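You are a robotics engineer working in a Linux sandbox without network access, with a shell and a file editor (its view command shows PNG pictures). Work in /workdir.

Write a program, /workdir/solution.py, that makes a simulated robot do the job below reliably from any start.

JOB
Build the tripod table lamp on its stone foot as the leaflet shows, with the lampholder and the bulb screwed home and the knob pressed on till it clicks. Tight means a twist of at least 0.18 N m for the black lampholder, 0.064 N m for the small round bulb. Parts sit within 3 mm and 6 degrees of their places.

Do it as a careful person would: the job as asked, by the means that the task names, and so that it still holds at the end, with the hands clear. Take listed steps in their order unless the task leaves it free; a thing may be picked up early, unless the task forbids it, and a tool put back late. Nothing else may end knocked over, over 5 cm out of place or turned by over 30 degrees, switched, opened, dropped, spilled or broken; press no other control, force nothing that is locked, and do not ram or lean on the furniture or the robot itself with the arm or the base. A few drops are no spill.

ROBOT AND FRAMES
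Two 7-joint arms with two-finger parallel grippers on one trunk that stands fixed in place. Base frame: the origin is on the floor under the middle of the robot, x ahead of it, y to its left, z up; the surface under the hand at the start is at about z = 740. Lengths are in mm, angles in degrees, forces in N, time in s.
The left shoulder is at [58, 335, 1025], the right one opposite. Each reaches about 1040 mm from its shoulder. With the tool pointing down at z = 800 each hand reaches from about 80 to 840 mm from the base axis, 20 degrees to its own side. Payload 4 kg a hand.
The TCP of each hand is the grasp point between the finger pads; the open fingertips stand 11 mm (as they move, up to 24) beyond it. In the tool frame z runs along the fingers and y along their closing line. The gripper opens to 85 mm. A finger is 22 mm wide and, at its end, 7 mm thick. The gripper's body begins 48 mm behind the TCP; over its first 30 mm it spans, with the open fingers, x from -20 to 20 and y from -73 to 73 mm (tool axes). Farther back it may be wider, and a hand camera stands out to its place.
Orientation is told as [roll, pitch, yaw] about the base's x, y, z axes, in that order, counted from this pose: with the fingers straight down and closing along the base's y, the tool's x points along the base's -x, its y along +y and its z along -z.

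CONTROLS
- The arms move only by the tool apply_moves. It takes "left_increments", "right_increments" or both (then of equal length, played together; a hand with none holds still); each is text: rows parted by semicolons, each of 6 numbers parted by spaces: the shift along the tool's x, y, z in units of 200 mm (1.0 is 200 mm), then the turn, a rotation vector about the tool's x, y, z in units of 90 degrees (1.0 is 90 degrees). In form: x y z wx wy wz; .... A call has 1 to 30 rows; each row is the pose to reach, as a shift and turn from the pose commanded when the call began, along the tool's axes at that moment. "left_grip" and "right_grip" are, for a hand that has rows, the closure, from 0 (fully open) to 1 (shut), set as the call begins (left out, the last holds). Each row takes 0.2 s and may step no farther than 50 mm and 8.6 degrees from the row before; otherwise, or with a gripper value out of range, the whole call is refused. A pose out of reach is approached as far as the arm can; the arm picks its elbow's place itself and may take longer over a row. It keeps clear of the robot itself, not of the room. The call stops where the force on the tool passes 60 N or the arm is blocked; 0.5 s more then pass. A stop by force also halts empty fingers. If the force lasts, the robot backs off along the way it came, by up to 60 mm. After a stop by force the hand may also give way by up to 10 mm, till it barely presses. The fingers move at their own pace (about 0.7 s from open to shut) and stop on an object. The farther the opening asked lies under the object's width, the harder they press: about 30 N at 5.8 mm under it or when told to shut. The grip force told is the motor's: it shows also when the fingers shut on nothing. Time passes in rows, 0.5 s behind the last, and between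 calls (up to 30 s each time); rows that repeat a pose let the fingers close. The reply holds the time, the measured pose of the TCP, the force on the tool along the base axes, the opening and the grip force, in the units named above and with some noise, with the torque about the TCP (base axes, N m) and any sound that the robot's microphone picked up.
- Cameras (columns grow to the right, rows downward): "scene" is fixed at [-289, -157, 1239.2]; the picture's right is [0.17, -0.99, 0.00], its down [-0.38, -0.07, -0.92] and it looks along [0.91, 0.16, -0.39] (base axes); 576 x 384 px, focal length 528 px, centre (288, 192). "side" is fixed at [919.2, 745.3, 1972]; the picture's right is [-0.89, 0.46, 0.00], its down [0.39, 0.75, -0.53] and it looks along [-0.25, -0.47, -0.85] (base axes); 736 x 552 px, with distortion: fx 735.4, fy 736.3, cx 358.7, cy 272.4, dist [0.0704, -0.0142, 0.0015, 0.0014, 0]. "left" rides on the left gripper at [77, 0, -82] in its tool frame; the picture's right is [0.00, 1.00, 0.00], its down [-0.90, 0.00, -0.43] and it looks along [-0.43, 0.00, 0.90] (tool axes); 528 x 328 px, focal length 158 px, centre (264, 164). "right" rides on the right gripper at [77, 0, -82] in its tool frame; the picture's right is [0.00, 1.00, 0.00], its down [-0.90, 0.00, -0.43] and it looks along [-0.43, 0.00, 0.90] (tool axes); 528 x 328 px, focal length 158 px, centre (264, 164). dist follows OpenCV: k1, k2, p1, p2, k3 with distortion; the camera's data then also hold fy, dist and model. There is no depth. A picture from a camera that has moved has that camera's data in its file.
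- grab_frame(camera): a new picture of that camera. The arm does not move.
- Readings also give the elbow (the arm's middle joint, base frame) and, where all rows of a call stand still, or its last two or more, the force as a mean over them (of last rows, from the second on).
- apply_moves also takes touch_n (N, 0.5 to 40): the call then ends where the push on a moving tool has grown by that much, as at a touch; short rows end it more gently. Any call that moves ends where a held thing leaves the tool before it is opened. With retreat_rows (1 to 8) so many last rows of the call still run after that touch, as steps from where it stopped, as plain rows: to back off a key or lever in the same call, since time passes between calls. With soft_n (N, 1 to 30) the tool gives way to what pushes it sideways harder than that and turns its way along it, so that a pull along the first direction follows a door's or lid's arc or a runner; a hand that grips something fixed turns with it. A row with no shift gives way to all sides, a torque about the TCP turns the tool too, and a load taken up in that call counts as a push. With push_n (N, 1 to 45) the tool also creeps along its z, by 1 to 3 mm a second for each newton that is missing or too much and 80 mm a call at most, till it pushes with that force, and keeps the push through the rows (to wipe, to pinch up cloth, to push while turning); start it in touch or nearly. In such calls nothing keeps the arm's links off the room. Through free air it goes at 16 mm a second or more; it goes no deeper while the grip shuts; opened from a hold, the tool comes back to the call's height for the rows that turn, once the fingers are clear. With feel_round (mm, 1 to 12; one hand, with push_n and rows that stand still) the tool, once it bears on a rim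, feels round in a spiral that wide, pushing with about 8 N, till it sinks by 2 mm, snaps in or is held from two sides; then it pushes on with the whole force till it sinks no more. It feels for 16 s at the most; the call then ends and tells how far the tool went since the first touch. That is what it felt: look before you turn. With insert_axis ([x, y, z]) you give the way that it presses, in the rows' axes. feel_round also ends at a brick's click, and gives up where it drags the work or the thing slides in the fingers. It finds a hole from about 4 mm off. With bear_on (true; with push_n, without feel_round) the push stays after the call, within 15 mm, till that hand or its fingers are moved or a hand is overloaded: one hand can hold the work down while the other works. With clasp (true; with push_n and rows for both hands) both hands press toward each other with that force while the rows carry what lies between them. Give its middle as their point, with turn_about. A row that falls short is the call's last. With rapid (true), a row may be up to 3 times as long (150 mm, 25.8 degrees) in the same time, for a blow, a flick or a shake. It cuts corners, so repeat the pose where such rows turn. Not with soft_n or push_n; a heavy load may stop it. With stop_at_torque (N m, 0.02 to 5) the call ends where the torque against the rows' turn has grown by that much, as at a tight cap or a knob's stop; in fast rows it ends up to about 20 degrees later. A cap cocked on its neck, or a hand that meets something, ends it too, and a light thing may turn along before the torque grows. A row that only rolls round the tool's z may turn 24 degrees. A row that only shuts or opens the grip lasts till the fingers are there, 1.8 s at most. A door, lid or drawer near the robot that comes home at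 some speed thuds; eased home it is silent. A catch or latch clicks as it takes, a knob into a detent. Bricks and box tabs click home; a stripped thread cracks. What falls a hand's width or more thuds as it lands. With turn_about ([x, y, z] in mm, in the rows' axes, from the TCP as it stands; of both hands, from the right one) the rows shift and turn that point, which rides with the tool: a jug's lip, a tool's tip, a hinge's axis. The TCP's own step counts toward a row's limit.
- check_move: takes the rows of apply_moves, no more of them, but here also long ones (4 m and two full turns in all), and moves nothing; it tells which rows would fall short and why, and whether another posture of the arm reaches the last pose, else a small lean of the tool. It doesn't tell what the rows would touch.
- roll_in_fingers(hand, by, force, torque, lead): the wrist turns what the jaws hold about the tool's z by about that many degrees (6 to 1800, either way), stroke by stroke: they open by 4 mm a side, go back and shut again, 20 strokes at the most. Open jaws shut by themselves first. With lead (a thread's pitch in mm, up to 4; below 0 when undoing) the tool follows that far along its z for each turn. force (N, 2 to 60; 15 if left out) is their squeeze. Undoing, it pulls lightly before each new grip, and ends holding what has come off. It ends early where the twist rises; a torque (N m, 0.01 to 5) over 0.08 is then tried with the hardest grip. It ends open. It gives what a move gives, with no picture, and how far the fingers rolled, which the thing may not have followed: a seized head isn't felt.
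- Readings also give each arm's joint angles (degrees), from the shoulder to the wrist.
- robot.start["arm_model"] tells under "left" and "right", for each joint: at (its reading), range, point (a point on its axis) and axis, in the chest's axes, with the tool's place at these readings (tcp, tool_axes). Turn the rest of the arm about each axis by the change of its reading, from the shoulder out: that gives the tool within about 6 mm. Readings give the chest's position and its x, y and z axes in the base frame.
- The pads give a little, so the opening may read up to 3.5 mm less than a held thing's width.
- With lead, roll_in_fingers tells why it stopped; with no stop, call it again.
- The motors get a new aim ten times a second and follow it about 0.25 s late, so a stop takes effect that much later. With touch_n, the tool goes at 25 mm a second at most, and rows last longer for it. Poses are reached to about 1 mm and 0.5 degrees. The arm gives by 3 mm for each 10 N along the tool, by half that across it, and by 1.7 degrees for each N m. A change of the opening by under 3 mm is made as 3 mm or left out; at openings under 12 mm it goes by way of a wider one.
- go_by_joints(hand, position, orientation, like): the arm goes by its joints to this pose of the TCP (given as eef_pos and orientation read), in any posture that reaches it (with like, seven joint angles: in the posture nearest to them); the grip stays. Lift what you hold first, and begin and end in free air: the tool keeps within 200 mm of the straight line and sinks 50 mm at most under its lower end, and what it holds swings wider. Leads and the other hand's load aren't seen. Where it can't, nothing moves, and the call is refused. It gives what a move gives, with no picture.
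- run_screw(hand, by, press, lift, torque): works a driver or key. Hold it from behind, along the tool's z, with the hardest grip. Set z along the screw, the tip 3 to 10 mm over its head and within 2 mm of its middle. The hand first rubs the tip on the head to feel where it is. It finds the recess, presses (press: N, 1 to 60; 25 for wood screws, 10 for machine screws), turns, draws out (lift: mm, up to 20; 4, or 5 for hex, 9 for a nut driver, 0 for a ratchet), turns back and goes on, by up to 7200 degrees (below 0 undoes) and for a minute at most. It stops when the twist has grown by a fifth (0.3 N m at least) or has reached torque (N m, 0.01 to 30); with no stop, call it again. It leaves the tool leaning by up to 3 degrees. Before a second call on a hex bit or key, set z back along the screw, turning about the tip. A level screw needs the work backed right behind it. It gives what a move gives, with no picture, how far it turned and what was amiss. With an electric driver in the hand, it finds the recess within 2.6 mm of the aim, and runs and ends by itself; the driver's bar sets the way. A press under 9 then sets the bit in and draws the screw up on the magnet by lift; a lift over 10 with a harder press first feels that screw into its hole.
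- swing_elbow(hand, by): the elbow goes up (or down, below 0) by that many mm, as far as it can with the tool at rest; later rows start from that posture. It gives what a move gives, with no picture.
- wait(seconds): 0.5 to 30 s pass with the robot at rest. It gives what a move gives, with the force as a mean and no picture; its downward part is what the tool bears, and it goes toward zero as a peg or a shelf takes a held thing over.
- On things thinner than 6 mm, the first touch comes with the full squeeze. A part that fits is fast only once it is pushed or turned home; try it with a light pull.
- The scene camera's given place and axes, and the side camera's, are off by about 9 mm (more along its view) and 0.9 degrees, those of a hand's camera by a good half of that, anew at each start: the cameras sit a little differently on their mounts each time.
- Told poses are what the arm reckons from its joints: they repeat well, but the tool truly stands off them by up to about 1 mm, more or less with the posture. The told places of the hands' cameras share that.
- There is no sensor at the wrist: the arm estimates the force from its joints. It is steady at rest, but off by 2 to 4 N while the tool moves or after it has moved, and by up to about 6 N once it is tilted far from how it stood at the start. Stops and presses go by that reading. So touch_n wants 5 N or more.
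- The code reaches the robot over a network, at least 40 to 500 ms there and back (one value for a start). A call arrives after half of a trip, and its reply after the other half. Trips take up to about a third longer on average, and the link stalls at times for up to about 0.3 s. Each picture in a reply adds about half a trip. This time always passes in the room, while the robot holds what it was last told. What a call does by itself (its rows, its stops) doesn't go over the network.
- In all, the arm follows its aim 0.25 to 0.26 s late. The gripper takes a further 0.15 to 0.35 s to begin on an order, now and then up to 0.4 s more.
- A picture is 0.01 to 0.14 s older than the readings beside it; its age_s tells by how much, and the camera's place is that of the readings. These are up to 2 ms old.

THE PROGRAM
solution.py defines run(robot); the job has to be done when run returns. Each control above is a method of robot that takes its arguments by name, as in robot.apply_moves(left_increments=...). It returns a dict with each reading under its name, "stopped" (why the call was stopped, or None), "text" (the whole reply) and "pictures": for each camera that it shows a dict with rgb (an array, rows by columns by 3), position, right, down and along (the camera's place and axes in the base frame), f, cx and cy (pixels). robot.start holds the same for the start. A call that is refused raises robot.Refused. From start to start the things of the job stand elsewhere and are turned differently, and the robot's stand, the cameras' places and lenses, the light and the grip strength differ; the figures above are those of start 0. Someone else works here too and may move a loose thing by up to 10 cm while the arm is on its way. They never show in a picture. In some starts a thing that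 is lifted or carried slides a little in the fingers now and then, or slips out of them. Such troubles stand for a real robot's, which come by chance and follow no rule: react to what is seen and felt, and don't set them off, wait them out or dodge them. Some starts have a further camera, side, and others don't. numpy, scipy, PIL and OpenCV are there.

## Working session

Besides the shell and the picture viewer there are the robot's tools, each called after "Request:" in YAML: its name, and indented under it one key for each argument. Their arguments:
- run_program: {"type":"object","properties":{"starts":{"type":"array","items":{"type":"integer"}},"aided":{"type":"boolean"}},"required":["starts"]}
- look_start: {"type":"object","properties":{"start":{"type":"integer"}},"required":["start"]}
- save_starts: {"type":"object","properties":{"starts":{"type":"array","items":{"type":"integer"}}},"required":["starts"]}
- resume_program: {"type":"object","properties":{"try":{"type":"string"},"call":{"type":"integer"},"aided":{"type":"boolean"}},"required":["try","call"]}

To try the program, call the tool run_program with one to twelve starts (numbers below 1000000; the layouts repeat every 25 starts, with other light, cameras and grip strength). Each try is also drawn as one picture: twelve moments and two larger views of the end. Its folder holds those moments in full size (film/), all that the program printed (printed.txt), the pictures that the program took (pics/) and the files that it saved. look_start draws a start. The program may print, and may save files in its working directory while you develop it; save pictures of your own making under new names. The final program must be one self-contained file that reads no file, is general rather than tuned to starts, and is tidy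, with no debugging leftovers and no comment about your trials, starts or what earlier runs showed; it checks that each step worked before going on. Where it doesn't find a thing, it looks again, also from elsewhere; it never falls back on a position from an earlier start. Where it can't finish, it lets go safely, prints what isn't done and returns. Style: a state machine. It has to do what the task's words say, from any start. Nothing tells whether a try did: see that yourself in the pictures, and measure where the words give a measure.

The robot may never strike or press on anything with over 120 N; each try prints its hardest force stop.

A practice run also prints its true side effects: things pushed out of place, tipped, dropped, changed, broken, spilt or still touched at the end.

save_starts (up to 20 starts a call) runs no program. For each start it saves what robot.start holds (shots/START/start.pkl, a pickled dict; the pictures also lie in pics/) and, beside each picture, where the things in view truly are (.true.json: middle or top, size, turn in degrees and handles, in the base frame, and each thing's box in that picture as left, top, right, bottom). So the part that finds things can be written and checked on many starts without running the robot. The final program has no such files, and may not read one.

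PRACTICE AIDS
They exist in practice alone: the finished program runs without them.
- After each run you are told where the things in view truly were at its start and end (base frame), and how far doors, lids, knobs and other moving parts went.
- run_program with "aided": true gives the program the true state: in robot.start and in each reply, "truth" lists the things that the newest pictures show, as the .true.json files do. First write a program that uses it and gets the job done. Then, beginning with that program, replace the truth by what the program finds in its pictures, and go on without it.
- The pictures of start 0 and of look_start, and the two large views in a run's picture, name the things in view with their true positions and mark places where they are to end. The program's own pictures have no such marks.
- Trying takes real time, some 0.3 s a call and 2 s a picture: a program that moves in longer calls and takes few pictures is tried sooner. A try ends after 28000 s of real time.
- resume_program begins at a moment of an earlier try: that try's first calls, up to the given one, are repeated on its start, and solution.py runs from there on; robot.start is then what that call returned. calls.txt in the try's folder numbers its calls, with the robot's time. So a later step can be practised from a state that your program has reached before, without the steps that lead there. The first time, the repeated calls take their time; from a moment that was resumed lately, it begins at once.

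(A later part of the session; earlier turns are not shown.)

Request:
run_program:
  starts: [115,130,131,135,136,138,141,143,144,145,147,126]

```text
start 115: the program ran to its end; ended at 1309 s after 607 calls; force stops 0; side effects: none; picture: runs/026_start115/film.png
truly, at the start (base frame, mm): stone lamp foot middle [750.0, -76.0, 825.0], turned -138.0 degrees; oak lamp leg middle [655.0, 169.0, 804.0], turned -135.0 degrees; oak lamp leg middle [684.0, 140.0, 804.0], turned -135.0 degrees; oak lamp leg middle [714.0, 110.0, 804.0], turned -135.0 degrees; brass leg collar middle [880.0, -22.0, 748.0], turned -53.0 degrees; walnut bead middle [448.0, 13.0, 766.0], turned -122.0 degrees; brass neck sleeve middle [416.0, -37.0, 766.0], turned -122.0 degrees; brass lamp cup middle [781.0, 230.0, 746.0], turned -26.0 degrees; cream cover sleeve middle [502.0, -21.0, 774.0], turned -122.0 degrees; opal diffuser tube middle [593.0, 43.0, 786.0], turned -58.0 degrees; navy lampshade middle [555.0, -231.0, 787.0], turned 31.0 degrees; black lampholder middle [470.0, -72.0, 775.0], turned -122.0 degrees; small round bulb middle [438.0, -122.0, 779.0], turned -122.0 degrees; black dimmer knob middle [384.0, -88.0, 766.0], turned -122.0 degrees; lamp fittings board middle [443.0, -55.0, 753.0], turned -122.0 degrees; leg rack middle [682.0, 138.0, 751.0], turned -135.0 degrees
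truly, at the end (base frame, mm): stone lamp foot middle [631.0, -63.0, 825.0], turned -138.0 degrees; oak lamp leg middle [601.0, -70.0, 805.0], turned -168.0 degrees; oak lamp leg middle [641.0, -34.0, 805.0], turned 72.0 degrees; oak lamp leg middle [651.0, -86.0, 805.0], turned -48.0 degrees; brass leg collar middle [631.0, -64.0, 857.0], turned 3.0 degrees; walnut bead middle [631.0, -64.0, 873.0], turned -42.0 degrees; brass neck sleeve middle [631.0, -64.0, 889.0], turned -45.0 degrees; brass lamp cup middle [631.0, -64.0, 904.0], turned -45.0 degrees; cream cover sleeve middle [631.0, -63.0, 916.0], turned 161.0 degrees; opal diffuser tube middle [631.0, -63.0, 946.0], turned -29.0 degrees; navy lampshade middle [631.0, -63.0, 949.0], turned -18.0 degrees; black lampholder middle [631.0, -63.0, 917.0], turned 87.0 degrees; small round bulb middle [631.0, -63.0, 950.0], turned -131.0 degrees; black dimmer knob middle [599.0, -28.0, 771.0], turned 177.0 degrees
The lamp is built.

start 130: the program ran to its end; ended at 1976 s after 955 calls; force stops 0; side effects: none; picture: runs/026_start130/film.png
truly, at the start (base frame, mm): stone lamp foot middle [643.0, -138.0, 825.0], turned -167.0 degrees; oak lamp leg middle [543.0, 72.0, 804.0], turned -134.0 degrees; oak lamp leg middle [574.0, 43.0, 804.0], turned -134.0 degrees; oak lamp leg middle [604.0, 14.0, 804.0], turned -134.0 degrees; brass leg collar middle [757.0, 56.0, 748.0], turned 45.0 degrees; walnut bead middle [353.0, -58.0, 766.0], turned -126.0 degrees; brass neck sleeve middle [317.0, -106.0, 766.0], turned -126.0 degrees; brass lamp cup middle [636.0, 210.0, 746.0], turned 58.0 degrees; cream cover sleeve middle [405.0, -95.0, 774.0], turned -126.0 degrees; opal diffuser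 tube middle [496.0, -69.0, 786.0], turned -146.0 degrees; navy lampshade middle [524.0, -292.0, 787.0], turned -47.0 degrees; black lampholder middle [369.0, -144.0, 775.0], turned -126.0 degrees; small round bulb middle [334.0, -192.0, 779.0], turned -126.0 degrees; black dimmer knob middle [282.0, -154.0, 766.0], turned -126.0 degrees; leg rack middle [572.0, 41.0, 751.0], turned -134.0 degrees; lamp fittings board middle [343.0, -125.0, 753.0], turned -126.0 degrees
truly, at the end (base frame, mm): stone lamp foot middle [631.0, -130.0, 825.0], turned -143.0 degrees; oak lamp leg middle [601.0, -134.0, 805.0], turned -173.0 degrees; oak lamp leg middle [668.0, -202.0, 763.0], turned -104.0 degrees; oak lamp leg middle [643.0, -102.0, 805.0], turned 67.0 degrees; brass leg collar middle [631.0, -131.0, 857.0], turned 19.0 degrees; walnut bead middle [631.0, -131.0, 873.0], turned -42.0 degrees; brass neck sleeve middle [631.0, -131.0, 889.0], turned -45.0 degrees; brass lamp cup middle [632.0, -131.0, 904.0], turned 24.0 degrees; cream cover sleeve middle [632.0, -130.0, 916.0], turned -24.0 degrees; opal diffuser tube middle [631.0, -130.0, 946.0], turned 146.0 degrees; navy lampshade middle [631.0, -130.0, 949.0], turned -144.0 degrees; black lampholder middle [631.0, -130.0, 917.0], turned 42.0 degrees; small round bulb middle [631.0, -130.0, 950.0], turned -137.0 degrees; black dimmer knob middle [603.0, -92.0, 771.0], turned -100.0 degrees
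The lamp is built.

start 131: the program ran to its end; ended at 486 s after 277 calls; force stops 0; side effects: none; picture: runs/026_start131/film.png
truly, at the start (base frame, mm): stone lamp foot middle [481.0, 339.0, 825.0], turned 173.0 degrees; oak lamp leg middle [277.0, 405.0, 804.0], turned -79.0 degrees; oak lamp leg middle [318.0, 413.0, 804.0], turned -79.0 degrees; oak lamp leg middle [359.0, 421.0, 804.0], turned -79.0 degrees; brass leg collar middle [287.0, 309.0, 748.0], turned -171.0 degrees; walnut bead middle [267.0, 232.0, 766.0], turned -91.0 degrees; brass neck sleeve middle [266.0, 172.0, 766.0], turned -91.0 degrees; brass lamp cup middle [413.0, 552.0, 746.0], turned 111.0 degrees; cream cover sleeve middle [331.0, 231.0, 774.0], turned -91.0 degrees; opal diffuser tube middle [343.0, 655.0, 786.0], turned 92.0 degrees; navy lampshade middle [539.0, 107.0, 787.0], turned -180.0 degrees; black lampholder middle [330.0, 171.0, 775.0], turned -91.0 degrees; small round bulb middle [329.0, 111.0, 779.0], turned -91.0 degrees; black dimmer knob middle [265.0, 112.0, 766.0], turned -91.0 degrees; lamp fittings board middle [298.0, 172.0, 753.0], turned -91.0 degrees; leg rack middle [318.0, 410.0, 751.0], turned -79.0 degrees
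truly, at the end (base frame, mm): stone lamp foot middle [481.0, 339.0, 825.0], turned 173.0 degrees; oak lamp leg middle [477.0, 309.0, 805.0], turned -97.0 degrees; oak lamp leg middle [509.0, 352.0, 805.0], turned 23.0 degrees; oak lamp leg middle [457.0, 358.0, 805.0], turned 143.0 degrees; brass leg collar middle [287.0, 309.0, 748.0], turned -171.0 degrees; walnut bead middle [267.0, 232.0, 766.0], turned -91.0 degrees; brass neck sleeve middle [266.0, 172.0, 766.0], turned -91.0 degrees; brass lamp cup middle [413.0, 552.0, 746.0], turned 111.0 degrees; cream cover sleeve middle [331.0, 231.0, 774.0], turned -91.0 degrees; opal diffuser tube middle [343.0, 655.0, 786.0], turned 92.0 degrees; navy lampshade middle [539.0, 107.0, 787.0], turned -180.0 degrees; black lampholder middle [311.0, 195.0, 775.0], turned -91.0 degrees; small round bulb middle [329.0, 111.0, 779.0], turned -91.0 degrees; black dimmer knob middle [487.0, 386.0, 771.0], turned 8.0 degrees
Not done: collar, bead, sleeve, cup, holder, cover, bulb, tube, shade (the left hand was stopped: fell short).

start 135: the program ran to its end; ended at 1186 s after 579 calls; force stops 0; side effects: none; picture: runs/026_start135/film.png
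truly, at the start (base frame, mm): stone lamp foot middle [494.0, 356.0, 825.0], turned 103.0 degrees; oak lamp leg middle [274.0, 523.0, 804.0], turned -79.0 degrees; oak lamp leg middle [315.0, 531.0, 804.0], turned -79.0 degrees; oak lamp leg middle [356.0, 539.0, 804.0], turned -79.0 degrees; brass leg collar middle [509.0, 530.0, 748.0], turned -93.0 degrees; walnut bead middle [256.0, 289.0, 766.0], turned -81.0 degrees; brass neck sleeve middle [266.0, 230.0, 766.0], turned -81.0 degrees; brass lamp cup middle [383.0, 682.0, 746.0], turned 118.0 degrees; cream cover sleeve middle [319.0, 300.0, 774.0], turned -81.0 degrees; opal diffuser tube middle [275.0, 385.0, 786.0], turned 7.0 degrees; navy lampshade middle [466.0, 176.0, 787.0], turned -179.0 degrees; black lampholder middle [329.0, 241.0, 775.0], turned -81.0 degrees; small round bulb middle [339.0, 181.0, 779.0], turned -81.0 degrees; black dimmer knob middle [276.0, 171.0, 766.0], turned -81.0 degrees; leg rack middle [316.0, 529.0, 751.0], turned -79.0 degrees; lamp fittings board middle [297.0, 235.0, 753.0], turned -81.0 degrees
truly, at the end (base frame, mm): stone lamp foot middle [494.0, 355.0, 825.0], turned 97.0 degrees; oak lamp leg middle [513.0, 331.0, 805.0], turned -53.0 degrees; oak lamp leg middle [506.0, 383.0, 805.0], turned 67.0 degrees; oak lamp leg middle [464.0, 351.0, 805.0], turned -172.0 degrees; brass leg collar middle [495.0, 354.0, 857.0], turned 2.0 degrees; walnut bead middle [494.0, 355.0, 873.0], turned 160.0 degrees; brass neck sleeve middle [494.0, 355.0, 889.0], turned 163.0 degrees; brass lamp cup middle [495.0, 354.0, 904.0], turned 28.0 degrees; cream cover sleeve middle [494.0, 354.0, 916.0], turned -173.0 degrees; opal diffuser tube middle [494.0, 355.0, 946.0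], turned -106.0 degrees; navy lampshade middle [494.0, 355.0, 949.0], turned 98.0 degrees; black lampholder middle [494.0, 355.0, 917.0], turned -165.0 degrees; small round bulb middle [494.0, 355.0, 950.0], turned -60.0 degrees; black dimmer knob middle [541.0, 361.0, 771.0], turned 112.0 degrees; leg rack middle [316.0, 528.0, 751.0], turned -79.0 degrees
The lamp is built.

start 136: the program ran to its end; ended at 1326 s after 585 calls; force stops 0; side effects: none; picture: runs/026_start136/film.png
truly, at the start (base frame, mm): stone lamp foot middle [496.0, 365.0, 825.0], turned -178.0 degrees; oak lamp leg middle [281.0, 404.0, 804.0], turned -51.0 degrees; oak lamp leg middle [314.0, 430.0, 804.0], turned -51.0 degrees; oak lamp leg middle [347.0, 457.0, 804.0], turned -51.0 degrees; brass leg collar middle [495.0, 551.0, 748.0], turned -63.0 degrees; walnut bead middle [265.0, 242.0, 766.0], turned -84.0 degrees; brass neck sleeve middle [271.0, 182.0, 766.0], turned -84.0 degrees; brass lamp cup middle [418.0, 651.0, 746.0], turned -68.0 degrees; cream cover sleeve middle [329.0, 248.0, 774.0], turned -84.0 degrees; opal diffuser tube middle [312.0, 616.0, 786.0], turned -86.0 degrees; navy lampshade middle [589.0, 147.0, 787.0], turned -110.0 degrees; black lampholder middle [335.0, 189.0, 775.0], turned -84.0 degrees; small round bulb middle [341.0, 129.0, 779.0], turned -84.0 degrees; black dimmer knob middle [277.0, 123.0, 766.0], turned -84.0 degrees; lamp fittings board middle [303.0, 186.0, 753.0], turned -84.0 degrees; leg rack middle [316.0, 428.0, 751.0], turned -51.0 degrees
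truly, at the end (base frame, mm): stone lamp foot middle [497.0, 366.0, 825.0], turned 179.0 degrees; oak lamp leg middle [524.0, 381.0, 805.0], turned 29.0 degrees; oak lamp leg middle [497.0, 336.0, 805.0], turned -91.0 degrees; oak lamp leg middle [471.0, 382.0, 805.0], turned 149.0 degrees; brass leg collar middle [497.0, 366.0, 857.0], turned 42.0 degrees; walnut bead middle [497.0, 366.0, 873.0], turned 170.0 degrees; brass neck sleeve middle [496.0, 366.0, 889.0], turned 42.0 degrees; brass lamp cup middle [496.0, 366.0, 904.0], turned -160.0 degrees; cream cover sleeve middle [497.0, 366.0, 916.0], turned -150.0 degrees; opal diffuser tube middle [496.0, 367.0, 946.0], turned -72.0 degrees; navy lampshade middle [495.0, 367.0, 949.0], turned 179.0 degrees; black lampholder middle [497.0, 366.0, 917.0], turned -153.0 degrees; small round bulb middle [497.0, 366.0, 950.0], turned -49.0 degrees; black dimmer knob middle [498.0, 413.0, 771.0], turned 16.0 degrees
The lamp is built.

start 138: the program ran to its end; ended at 1412 s after 640 calls; force stops 0; side effects: none; picture: runs/026_start138/film.png
truly, at the start (base frame, mm): stone lamp foot middle [656.0, -101.0, 825.0], turned -50.0 degrees; oak lamp leg middle [644.0, 173.0, 804.0], turned -149.0 degrees; oak lamp leg middle [665.0, 138.0, 804.0], turned -149.0 degrees; oak lamp leg middle [687.0, 102.0, 804.0], turned -149.0 degrees; brass leg collar middle [600.0, 48.0, 748.0], turned 179.0 degrees; walnut bead middle [449.0, 6.0, 766.0], turned -142.0 degrees; brass neck sleeve middle [401.0, -31.0, 766.0], turned -142.0 degrees; brass lamp cup middle [778.0, 283.0, 746.0], turned -132.0 degrees; cream cover sleeve middle [488.0, -45.0, 774.0], turned -142.0 degrees; opal diffuser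 tube middle [805.0, -16.0, 786.0], turned 15.0 degrees; navy lampshade middle [549.0, -268.0, 787.0], turned -68.0 degrees; black lampholder middle [440.0, -81.0, 775.0], turned -142.0 degrees; small round bulb middle [393.0, -118.0, 779.0], turned -142.0 degrees; black dimmer knob middle [354.0, -67.0, 766.0], turned -142.0 degrees; lamp fittings board middle [421.0, -56.0, 753.0], turned -142.0 degrees; leg rack middle [663.0, 136.0, 751.0], turned -149.0 degrees
truly, at the end (base frame, mm): stone lamp foot middle [641.0, -97.0, 825.0], turned -26.0 degrees; oak lamp leg middle [611.0, -99.0, 805.0], turned -176.0 degrees; oak lamp leg middle [658.0, -123.0, 805.0], turned -56.0 degrees; oak lamp leg middle [655.0, -70.0, 805.0], turned 63.0 degrees; brass leg collar middle [642.0, -97.0, 857.0], turned 106.0 degrees; walnut bead middle [642.0, -97.0, 873.0], turned -47.0 degrees; brass neck sleeve middle [642.0, -97.0, 889.0], turned -70.0 degrees; brass lamp cup middle [642.0, -97.0, 904.0], turned 175.0 degrees; cream cover sleeve middle [641.0, -97.0, 916.0], turned -87.0 degrees; opal diffuser tube middle [642.0, -96.0, 946.0], turned 4.0 degrees; navy lampshade middle [642.0, -96.0, 949.0], turned -145.0 degrees; black lampholder middle [641.0, -97.0, 917.0], turned 63.0 degrees; small round bulb middle [642.0, -97.0, 950.0], turned -168.0 degrees; black dimmer knob middle [621.0, -139.0, 771.0], turned 92.0 degrees
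The lamp is built.

start 141: the program ran to its end; ended at 1214 s after 621 calls; force stops 0; side effects: none; picture: runs/026_start141/film.png
truly, at the start (base frame, mm): stone lamp foot middle [642.0, 34.0, 825.0], turned 137.0 degrees; oak lamp leg middle [572.0, 316.0, 804.0], turned -143.0 degrees; oak lamp leg middle [597.0, 282.0, 804.0], turned -143.0 degrees; oak lamp leg middle [622.0, 249.0, 804.0], turned -143.0 degrees; brass leg collar middle [552.0, -56.0, 748.0], turned 71.0 degrees; walnut bead middle [379.0, 96.0, 766.0], turned -120.0 degrees; brass neck sleeve middle [349.0, 44.0, 766.0], turned -120.0 degrees; brass lamp cup middle [715.0, 216.0, 746.0], turned 38.0 degrees; cream cover sleeve middle [434.0, 63.0, 774.0], turned -120.0 degrees; opal diffuser tube middle [770.0, 352.0, 786.0], turned -144.0 degrees; navy lampshade middle [455.0, -144.0, 787.0], turned 138.0 degrees; black lampholder middle [404.0, 11.0, 775.0], turned -120.0 degrees; small round bulb middle [374.0, -40.0, 779.0], turned -120.0 degrees; black dimmer knob middle [319.0, -8.0, 766.0], turned -120.0 degrees; lamp leaflet middle [801.0, -73.0, 873.0], turned -134.0 degrees; lamp fittings board middle [377.0, 28.0, 753.0], turned -120.0 degrees
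truly, at the end (base frame, mm): stone lamp foot middle [641.0, 34.0, 825.0], turned 135.0 degrees; oak lamp leg middle [619.0, 12.0, 805.0], turned -135.0 degrees; oak lamp leg middle [633.0, 63.0, 805.0], turned 105.0 degrees; oak lamp leg middle [670.0, 25.0, 805.0], turned -15.0 degrees; brass leg collar middle [641.0, 33.0, 857.0], turned 132.0 degrees; walnut bead middle [641.0, 33.0, 873.0], turned -34.0 degrees; brass neck sleeve middle [641.0, 33.0, 889.0], turned -36.0 degrees; brass lamp cup middle [641.0, 33.0, 904.0], turned 62.0 degrees; cream cover sleeve middle [641.0, 34.0, 916.0], turned -45.0 degrees; opal diffuser tube middle [641.0, 34.0, 946.0], turned -174.0 degrees; navy lampshade middle [641.0, 33.0, 949.0], turned -106.0 degrees; black lampholder middle [641.0, 34.0, 917.0], turned 103.0 degrees; small round bulb middle [641.0, 34.0, 950.0], turned -113.0 degrees; black dimmer knob middle [674.0, 67.0, 771.0], turned -75.0 degrees
The lamp is built.

start 143: the program ran to its end; ended at 1456 s after 668 calls; force stops 0; side effects: none; picture: runs/026_start143/film.png
truly, at the start (base frame, mm): stone lamp foot middle [662.0, 31.0, 825.0], turned 124.0 degrees; oak lamp leg middle [681.0, 260.0, 804.0], turned -135.0 degrees; oak lamp leg middle [711.0, 231.0, 804.0], turned -135.0 degrees; oak lamp leg middle [740.0, 201.0, 804.0], turned -135.0 degrees; brass leg collar middle [522.0, 171.0, 748.0], turned -174.0 degrees; walnut bead middle [419.0, 60.0, 766.0], turned -139.0 degrees; brass neck sleeve middle [374.0, 21.0, 766.0], turned -139.0 degrees; brass lamp cup middle [854.0, 278.0, 746.0], turned 67.0 degrees; cream cover sleeve middle [461.0, 11.0, 774.0], turned -139.0 degrees; opal diffuser tube middle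 [815.0, 137.0, 786.0], turned -31.0 degrees; navy lampshade middle [522.0, -175.0, 787.0], turned -31.0 degrees; black lampholder middle [416.0, -28.0, 775.0], turned -139.0 degrees; small round bulb middle [370.0, -67.0, 779.0], turned -139.0 degrees; black dimmer knob middle [328.0, -19.0, 766.0], turned -139.0 degrees; lamp fittings board middle [395.0, -4.0, 753.0], turned -139.0 degrees; leg rack middle [709.0, 229.0, 751.0], turned -135.0 degrees
truly, at the end (base frame, mm): stone lamp foot middle [620.0, 49.0, 825.0], turned 118.0 degrees; oak lamp leg middle [593.0, 35.0, 805.0], turned -152.0 degrees; oak lamp leg middle [621.0, 79.0, 805.0], turned 88.0 degrees; oak lamp leg middle [646.0, 33.0, 805.0], turned -32.0 degrees; brass leg collar middle [620.0, 49.0, 857.0], turned 123.0 degrees; walnut bead middle [620.0, 49.0, 873.0], turned 115.0 degrees; brass neck sleeve middle [620.0, 48.0, 889.0], turned 114.0 degrees; brass lamp cup middle [620.0, 48.0, 904.0], turned 30.0 degrees; cream cover sleeve middle [620.0, 49.0, 916.0], turned 177.0 degrees; opal diffuser tube middle [620.0, 49.0, 946.0], turned -48.0 degrees; navy lampshade middle [620.0, 49.0, 949.0], turned -1.0 degrees; black lampholder middle [620.0, 49.0, 917.0], turned 42.0 degrees; small round bulb middle [620.0, 49.0, 950.0], turned -129.0 degrees; black dimmer knob middle [662.0, 71.0, 771.0], turned -107.0 degrees
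The lamp is built.

start 144: the program ran to its end; ended at 437 s after 235 calls; force stops 0; side effects: none; picture: runs/026_start144/film.png
truly, at the start (base frame, mm): stone lamp foot middle [465.0, 352.0, 825.0], turned -89.0 degrees; oak lamp leg middle [247.0, 430.0, 804.0], turned -88.0 degrees; oak lamp leg middle [289.0, 431.0, 804.0], turned -88.0 degrees; oak lamp leg middle [331.0, 433.0, 804.0], turned -88.0 degrees; brass leg collar middle [505.0, 470.0, 748.0], turned 91.0 degrees; walnut bead middle [238.0, 207.0, 766.0], turned -92.0 degrees; brass neck sleeve middle [236.0, 148.0, 766.0], turned -92.0 degrees; brass lamp cup middle [277.0, 601.0, 746.0], turned 105.0 degrees; cream cover sleeve middle [302.0, 205.0, 774.0], turned -92.0 degrees; opal diffuser tube middle [445.0, 683.0, 786.0], turned -154.0 degrees; navy lampshade middle [491.0, 155.0, 787.0], turned 93.0 degrees; black lampholder middle [300.0, 145.0, 775.0], turned -92.0 degrees; small round bulb middle [297.0, 85.0, 779.0], turned -92.0 degrees; black dimmer knob middle [233.0, 88.0, 766.0], turned -92.0 degrees; lamp fittings board middle [268.0, 146.0, 753.0], turned -92.0 degrees; lamp leaflet middle [754.0, 499.0, 873.0], turned -90.0 degrees
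truly, at the end (base frame, mm): stone lamp foot middle [465.0, 352.0, 825.0], turned -89.0 degrees; oak lamp leg middle [495.0, 352.0, 805.0], turned 2.0 degrees; oak lamp leg middle [449.0, 378.0, 805.0], turned 121.0 degrees; oak lamp leg middle [449.0, 325.0, 805.0], turned -119.0 degrees; brass leg collar middle [508.0, 473.0, 748.0], turned 89.0 degrees; walnut bead middle [238.0, 207.0, 766.0], turned -92.0 degrees; brass neck sleeve middle [236.0, 148.0, 766.0], turned -92.0 degrees; brass lamp cup middle [277.0, 601.0, 746.0], turned 105.0 degrees; cream cover sleeve middle [302.0, 205.0, 774.0], turned -92.0 degrees; opal diffuser tube middle [445.0, 683.0, 786.0], turned -154.0 degrees; navy lampshade middle [491.0, 155.0, 787.0], turned 93.0 degrees; black lampholder middle [300.0, 145.0, 775.0], turned -92.0 degrees; small round bulb middle [297.0, 85.0, 779.0], turned -92.0 degrees; black dimmer knob middle [418.0, 351.0, 771.0], turned -13.0 degrees
Not done: collar, bead, sleeve, cup, holder, cover, bulb, tube, shade (the collar has slipped out of the fingers).

start 145: the program ran to its end; ended at 1206 s after 543 calls; force stops 0; side effects: none; picture: runs/026_start145/film.png
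truly, at the start (base frame, mm): stone lamp foot middle [609.0, 13.0, 825.0], turned -127.0 degrees; oak lamp leg middle [629.0, 192.0, 804.0], turned -132.0 degrees; oak lamp leg middle [660.0, 164.0, 804.0], turned -132.0 degrees; oak lamp leg middle [692.0, 136.0, 804.0], turned -132.0 degrees; brass leg collar middle [524.0, -114.0, 748.0], turned -90.0 degrees; walnut bead middle [396.0, -10.0, 766.0], turned -127.0 degrees; brass neck sleeve middle [360.0, -58.0, 766.0], turned -127.0 degrees; brass lamp cup middle [781.0, 32.0, 746.0], turned -151.0 degrees; cream cover sleeve middle [447.0, -48.0, 774.0], turned -127.0 degrees; opal diffuser tube middle [535.0, 209.0, 786.0], turned -60.0 degrees; navy lampshade middle [626.0, -264.0, 787.0], turned -130.0 degrees; black lampholder middle [412.0, -96.0, 775.0], turned -127.0 degrees; small round bulb middle [376.0, -144.0, 779.0], turned -127.0 degrees; black dimmer knob middle [325.0, -106.0, 766.0], turned -127.0 degrees; lamp fittings board middle [386.0, -77.0, 753.0], turned -127.0 degrees; leg rack middle [658.0, 162.0, 751.0], turned -132.0 degrees
truly, at the end (base frame, mm): stone lamp foot middle [609.0, 13.0, 825.0], turned -128.0 degrees; oak lamp leg middle [614.0, 43.0, 805.0], turned 82.0 degrees; oak lamp leg middle [581.0, 1.0, 805.0], turned -158.0 degrees; oak lamp leg middle [633.0, -6.0, 805.0], turned -38.0 degrees; brass leg collar middle [609.0, 13.0, 857.0], turned -25.0 degrees; walnut bead middle [609.0, 13.0, 873.0], turned -26.0 degrees; brass neck sleeve middle [609.0, 13.0, 889.0], turned -28.0 degrees; brass lamp cup middle [608.0, 12.0, 904.0], turned -166.0 degrees; cream cover sleeve middle [608.0, 13.0, 916.0], turned -39.0 degrees; opal diffuser tube middle [609.0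, 13.0, 946.0], turned -8.0 degrees; navy lampshade middle [610.0, 13.0, 949.0], turned -128.0 degrees; black lampholder middle [609.0, 13.0, 917.0], turned 157.0 degrees; small round bulb middle [609.0, 13.0, 950.0], turned -108.0 degrees; black dimmer knob middle [572.0, 42.0, 771.0], turned -114.0 degrees
The lamp is built.

start 147: the program ran to its end; ended at 1618 s after 728 calls; force stops 0; side effects: none; picture: runs/026_start147/film.png
truly, at the start (base frame, mm): stone lamp foot middle [666.0, -49.0, 825.0], turned -21.0 degrees; oak lamp leg middle [594.0, 223.0, 804.0], turned -114.0 degrees; oak lamp leg middle [632.0, 206.0, 804.0], turned -114.0 degrees; oak lamp leg middle [671.0, 189.0, 804.0], turned -114.0 degrees; brass leg collar middle [757.0, 121.0, 748.0], turned 47.0 degrees; walnut bead middle [408.0, 45.0, 766.0], turned -122.0 degrees; brass neck sleeve middle [377.0, -6.0, 766.0], turned -122.0 degrees; brass lamp cup middle [787.0, 273.0, 746.0], turned -90.0 degrees; cream cover sleeve middle [463.0, 12.0, 774.0], turned -122.0 degrees; opal diffuser tube middle [556.0, 103.0, 786.0], turned 75.0 degrees; navy lampshade middle [499.0, -187.0, 787.0], turned -143.0 degrees; black lampholder middle [431.0, -39.0, 775.0], turned -122.0 degrees; small round bulb middle [400.0, -90.0, 779.0], turned -122.0 degrees; black dimmer knob middle [345.0, -57.0, 766.0], turned -122.0 degrees; leg rack middle [631.0, 203.0, 751.0], turned -114.0 degrees; lamp fittings board middle [404.0, -22.0, 753.0], turned -122.0 degrees
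truly, at the end (base frame, mm): stone lamp foot middle [621.0, -44.0, 825.0], turned -34.0 degrees; oak lamp leg middle [638.0, -19.0, 805.0], turned 56.0 degrees; oak lamp leg middle [591.0, -42.0, 805.0], turned 176.0 degrees; oak lamp leg middle [634.0, -72.0, 805.0], turned -64.0 degrees; brass leg collar middle [621.0, -45.0, 857.0], turned 11.0 degrees; walnut bead middle [621.0, -45.0, 873.0], turned -53.0 degrees; brass neck sleeve middle [621.0, -44.0, 889.0], turned -54.0 degrees; brass lamp cup middle [622.0, -45.0, 904.0], turned 171.0 degrees; cream cover sleeve middle [621.0, -44.0, 916.0], turned 175.0 degrees; opal diffuser tube middle [622.0, -44.0, 946.0], turned 56.0 degrees; navy lampshade middle [622.0, -45.0, 949.0], turned -150.0 degrees; black lampholder middle [621.0, -44.0, 917.0], turned 66.0 degrees; small round bulb middle [621.0, -44.0, 950.0], turned -105.0 degrees; black dimmer knob middle [595.0, -83.0, 771.0], turned 116.0 degrees
The lamp is built.

start 126: the program ran to its end; ended at 1378 s after 688 calls; force stops 0; side effects: none; picture: runs/026_start126/film.png
truly, at the start (base frame, mm): stone lamp foot middle [727.0, -220.0, 825.0], turned -123.0 degrees; oak lamp leg middle [649.0, 18.0, 804.0], turned -142.0 degrees; oak lamp leg middle [675.0, -15.0, 804.0], turned -142.0 degrees; oak lamp leg middle [701.0, -48.0, 804.0], turned -142.0 degrees; brass leg collar middle [800.0, 80.0, 748.0], turned -91.0 degrees; walnut bead middle [407.0, -138.0, 766.0], turned -129.0 degrees; brass neck sleeve middle [369.0, -184.0, 766.0], turned -129.0 degrees; brass lamp cup middle [598.0, -82.0, 746.0], turned 47.0 degrees; cream cover sleeve middle [457.0, -178.0, 774.0], turned -129.0 degrees; opal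 diffuser tube middle [703.0, 136.0, 786.0], turned -127.0 degrees; navy lampshade middle [546.0, -372.0, 787.0], turned -120.0 degrees; black lampholder middle [419.0, -225.0, 775.0], turned -129.0 degrees; small round bulb middle [381.0, -271.0, 779.0], turned -129.0 degrees; black dimmer knob middle [331.0, -231.0, 766.0], turned -129.0 degrees; lamp fittings board middle [394.0, -204.0, 753.0], turned -129.0 degrees; leg rack middle [673.0, -17.0, 751.0], turned -142.0 degrees
truly, at the end (base frame, mm): stone lamp foot middle [679.0, -241.0, 825.0], turned -148.0 degrees; oak lamp leg middle [649.0, -242.0, 805.0], turned -178.0 degrees; oak lamp leg middle [695.0, -267.0, 805.0], turned -58.0 degrees; oak lamp leg middle [704.0, -166.0, 764.0], turned 123.0 degrees; brass leg collar middle [680.0, -241.0, 857.0], turned 178.0 degrees; walnut bead middle [680.0, -241.0, 873.0], turned -78.0 degrees; brass neck sleeve middle [679.0, -241.0, 889.0], turned -62.0 degrees; brass lamp cup middle [680.0, -241.0, 903.0], turned -38.0 degrees; cream cover sleeve middle [680.0, -242.0, 916.0], turned 151.0 degrees; opal diffuser tube middle [680.0, -242.0, 946.0], turned -152.0 degrees; navy lampshade middle [681.0, -241.0, 948.0], turned -29.0 degrees; black lampholder middle [679.0, -241.0, 917.0], turned 43.0 degrees; small round bulb middle [679.0, -241.0, 950.0], turned -140.0 degrees; black dimmer knob middle [655.0, -201.0, 771.0], turned 121.0 degrees
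The lamp is built.
```

```bash
cd /workdir; cp -r src tmp/src_026; python3 sm.py 026 2>&1 | cut -c1-420 | head -90
```

```text
## 026_start115  | knob:r15(-14) 24 | leg1:r25i S(3.4,z-1.7,2.2°,m10) 9 | leg2:l-25(-12) | leg2:l-25 8 | leg3:r25i(-18) 8 | coll:r35 110 | bead:l25(-12) 125 | slee:l15(-13) 141 | cup:l25 158 | hold:r0 166 | cove:r25 160 | bulb:r0 185 | tube:r25 170 160 | shad:r25 169 161 <<#101 END []>>
## 026_start126  <<#13 the foot is not where it was>> | knob:r15 24 | leg1:r25i 8 | leg2:r25i(-21) 20 20 22 22 8 | leg3:r7i(-23) S(5.4,z3.7,-1.7°,m15) 35 34 35 34 34 S(10.9,z-1.2,6.9°,m5) 32 S(8.1,z-4.5,4.3°,m11) 28 S(2.5,z-4.9,-3.2°,m6) 23 S(17.2,z-1.6,8.2°,m6) 2 C0.31/4 | coll:r35 158 158 109 | bead:r15(-14) 125 | slee:r15(-15) 142 | cup:r25 158 | hold:r0 166 | cove:r25 191 S(1.4,z2.8,2.8°,m7) 160 | bulb:r0 185 | t
## 026_start130  | knob:r15(-12) 24 | leg1:l-25 24 S(1.9,z-2.4,0.7°,m4) 8 | leg2:r25i(-12) S(12.4,z-3.8,6.4°,m9) 21 21 21 21 S(1.1,z-0.6,-2.6°,m3) 21 S(1.2,z-0.3,-3.2°,m3) 21 21 20 21 21 21 S(0.5,z1.1,-1.3°,m4) 22 22 22 22 22 22 22 22 22 22 22 22 22 25 S(4.1,z-2.4,1.4°,m16) 22 <<#65 the leg 2 does not go in>> 22 22 22 22 21 22 21 21 S(6.8,z0.3,2.3°,m12) 26 S(1.3,z-4.8,-0.2°,m5) 21 21 21 20 20 S(2.6,z1.1,0.8°,m6) 20 2
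## 026_start131  | knob:l15(-14) <<#11 the holder is not where it was>> | knob:l15(-14) 33 33 33 33 24 | leg1:l-35(-14) 8 | leg2:l-25 21 8 | leg3:l-15 7 | coll:r25 <<#43 the left hand was stopped: fell short>> <<#43 the left hand was stopped: fell short>> <<#43 the left hand was stopped: fell short>> <<#43 the left hand was stopped: fell short>> <<#43 the left hand was stopped: fell short>> <<#43 the left hand was st
## 026_start135  | knob:l15(-15) 24 | leg1:l-15 8 | leg2:l-25 20 8 | leg3:l0i(-17) 8 C0.27/2 | coll:l25 109 | bead:r25(-24) | bead:r25(-21) 125 | slee:r25(-19) 142 | cup:l25 158 | hold:l0 166 | cove:l15 160 | bulb:l0 185 | tube:l15 170 170 160 | shad:l25i 162 <<#98 END []>>
## 026_start136  | knob:l15(-14) 33 24 | leg1:l-25 7 | leg2:l-25 8 | leg3:l-15 20 22 8 | coll:l25 109 | bead:r25(-24) | bead:r25(-22) 170 S(0.5,z-0.1,3.7°,m3) 126 | slee:l15(-18) 141 | cup:l25 158 | hold:l0 166 | cove:l15 160 | bulb:l0 185 | tube:l25 160 | shad:l25 161 <<#99 END []>>
## 026_start138  | knob:r15 33 24 | leg1:l-25 20 21 8 | leg2:r25i(-12) 8 | leg3:l-25(-17) 8 | coll:l25 110 | bead:l25(-12) 126 | slee:l25(-13) 142 | cup:l25 158 | hold:r0 166 | cove:l25 194 160 | bulb:r0 185 | tube:r25 160 | shad:r25 169 S(1.7,z0.2,-1.0°,m4) 161 <<#103 END []>>
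## 026_start141  | knob:l15 24 | leg1:l-25 8 | leg2:l-25 7 | leg3:l0(-21) S(2.9,z-1.5,-1.1°,m7) 20 19 S(4.6,z2.1,2.1°,m5) 22 22 8 | coll:l25 110 | bead:l25(-13) 126 C0.58/44 | slee:l15(-13) 170 142 | cup:l25 170 158 | hold:l0 <<#66 the holder is not where it was>> | hold:l0 166 | cove:l25 194 160 | bulb:l0 185 | tube:l25 170 170 170 160 | shad:l25i 161 <<#103 END []>>
## 026_start143  | knob:l15 33 24 | leg1:l-25 7 | leg2:l-25 20 21 21 22 8 | leg3:l-7(-16) <<#47 the left hand has no free way>> <<#48 the left hand has no free way>> <<#49 the left hand has no free way>> 8 | coll:r25 110 | bead:r25(-13) 125 | slee:r25(-13) 141 C0.50/20 | cup:l25 158 | hold:l0 165 | cove:r25 160 | bulb:l0 185 | tube:l25 170 170 170 160 | shad:l25i 161 <<#109 END []>>
## 026_start144  | knob:l15(-14) 24 | leg1:l0(-21) 7 | leg2:l-7(-15) S(5.2,z-5.3,-2.4°,m7) 20 7 | leg3:l-15 8 | coll:l25 <<#38 the collar has slipped out of the fingers>> <<#38 DROPPED collar [502.3 474.6 797.1] ce: [1.29, 0.27, 1.42]>> <<#41 END ['collar', 'bead', 'sleeve', 'cup', 'holder', 'cover', 'bulb', 'tube', 'shade']>>
## 026_start145  | knob:l15 33 33 33 24 | leg1:l-25 8 | leg2:l-25 7 | leg3:l0(-20) S(2.5,z1.1,1.2°,m7) S(2.9,z-1.1,-1.3°,m7) 7 | coll:l25 110 | bead:l25(-12) 126 | slee:l15(-13) 141 | cup:l25 157 | hold:l0 165 | cove:l25 160 | bulb:l0 185 | tube:l25 160 | shad:l25i 161 <<#91 END []>>
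## 026_start147  | knob:r15 32 24 | leg1:l-25 25 S(3.5,z-4.1,-0.5°,m4) 7 | leg2:l-25 S(3.7,z-3.5,-0.6°,m10) 8 | leg3:r-25(-16) 25 S(2.3,z-3.8,-1.5°,m6) 8 | coll:l25 110 | bead:l25(-12) 169 125 | slee:l15(-13) 142 | cup:l25 <<#69 the cup is not where it was>> | cup:l25 158 | hold:r0 166 <<#84 the foot is not where it was>> | cove:r25 160 | bulb:r0 185 | tube:r25 160 | shad:l25i <<#111 the foot is not where it was>> <<
```

```bash
cd /workdir; cat lg.sh tr.sh g5.py; grep -n "leg 3" -A0 runs/026_start126/log.txt | head -0; awk '/===== leg 3/,/===== collar/' runs/026_start126/log.txt | cut -c1-200
```

```text
#!/bin/bash
sed 's/the force on the tool changed by as much as was asked; the commanded pose now lies on the row.s line, as far along as the tool got/TOUCH/; s/ J \[.*//; s/  */ /g; s/\[ /[/g; s/ \]/]/g' runs/$1/log.txt | grep -v "${2:-zzzz}" | cut -c1-${3:-200}
#!/bin/bash
# tr.sh RUN from to
awk -v a=$2 -v b=$3 '/^[0-9]+ /{n=$1} n>=a && n<=b' runs/$1/trace.txt | grep -v " wait \|grab_frame" | tr '\n' '~' | sed 's/~ *=>/ =>/g; s/~ *!!/ !!/g' | tr '~' '\n' | sed 's/apply_moves//; s/_increments//; s/ T\[[^]]*\]//; s/  */ /g; s/\[ /[/g; s/ \]/]/g; s/the force on the tool changed by as much as was asked; the commanded pose now lies on the row.s line, as far along as the tool got/TOUCH/' | cut -c1-${4:-280}
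from dev import *
W=loadk(sys.argv[1]); idx=eval(sys.argv[2]); 
box=eval(sys.argv[3]) if len(sys.argv)>3 else (164,110,364,310)
sc=float(sys.argv[4]) if len(sys.argv)>4 else 2.3
mont([W[i].rgb[box[1]:box[3],box[0]:box[2]] for i in idx],int(1900/((box[2]-box[0])*sc)),sc,labels=['%d %s'%(i,W[i].tag) for i in idx])
[502|42] ===== leg 3 right 7.00 180.00 -23.69
[506|43] confirm rack [2.12 1.28 0.  ] 0.19 0.74 76
[506|43] confirm leg 3 [-0.17  0.03  0.  ] 0.79 28
[509|44] confirm rack [0.25 0.15 0.  ] -0.03 0.69 61
[509|44] confirm leg 3 [-0.19 -0.08  0.  ] 0.45 20
[512|44] grasp leg 3 op 10.00 y 0.12
[515|45] track leg 3 [-0.2   0.53] turn 0.2 under [ 0.1   0.08 -0.63] margin 0.1 
[526|46] confirm foot [-0.51  0.28  0.  ] -0.47 0.93 147
[534|47] track leg 3 [-2.1 -3.2] turn -1.7 under [2.55 4.72 3.72] margin 14.6 SLID
[536|48] track leg 3 [-0.18  0.45] turn 0.0 under [ 0.05  0.09 -0.47] margin 0.2 
[536|48] confirm foot [-0.11 -0.38  0.  ] -0.03 0.72 152
[538|48] offset [0. 0.]
[540|48] try leg 3 level 34.6 off [0.69 0.15] F [-0.7  0.5  1.2]
[543|49] track leg 3 [-0.13  0.12] turn 0.0 under [ 0.05  0.09 -0.14] margin 0.1 
[543|49] offset [0.45 0.84]
[545|49] try leg 3 level 34.3 off [0.81 0.42] F [0.3 0.1 1.3]
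[547|50] track leg 3 [-4.88 -8.8 ] turn -5.0 under [ 6.74 12.57 10.64] margin 0.2 
[547|50] offset [-0.45 -0.84]
[550|50] try leg 3 level 34.7 off [-0.19 -0.64] F [0.1 0.1 1.6]
[553|51] track leg 3 [0.45 0.32] turn 0.6 under [-0.72 -1.34 -0.55] margin 0.5 
[553|51] offset [-0.5   0.81]
[555|51] try leg 3 level 34.3 off [0.07 0.35] F [ 0.7  0.5 -0.2]
[557|52] track leg 3 [3.5 6.1] turn 11.2 under [-10.92 -20.36  -9.07] margin 1.9 
[557|52] offset [0.95 0.03]
[560|52] try leg 3 level 34.0 off [1.18 0.42] F [-0.7 -0.3  1.3]
[563|53] track leg 3 [-0.35 -1.47] turn 6.9 under [-5.15 -9.6  -1.17] margin 5.4 SLID
[563|53] offset [0. 0.]
[567|53] try leg 3 level 32.5 off [ 0.44 -0.52] F [0.1 0.7 1. ]
[569|54] track leg 3 [1.07 2.75] turn 4.3 under [-3.84 -7.16 -4.53] margin 11.1 SLID
[569|54] offset [0. 0.]
[573|54] try leg 3 level 27.5 off [ 0.2  -0.19] F [ 0.2 -0.3  1.7]
[576|55] track leg 3 [3.   6.45] turn -3.2 under [ 1.18  2.2  -4.94] margin 5.7 SLID
[576|55] offset [0. 0.]
[581|55] try leg 3 level 23.0 off [ 0.61 -0.03] F [0.4 0.1 1.3]
[584|56] track leg 3 [ 2.57 -0.7 ] turn 8.2 under [ -8.15 -15.19  -1.61] margin 6.3 SLID
[584|56] offset [0. 0.]
[591|56] try leg 3 level 2.4 off [0.85 0.58] F [1.2 1.4 2.7]
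[595|57] confirm foot [-0.06 -0.37  0.  ] 0.31 0.74 181
[595|57] check leg 3 [-0.09 -0.   -0.22] [ 0.   -0.82 -0.  ] 0.31 4
[595|57] ===== collar right 35.00 0.00 -5.75
```

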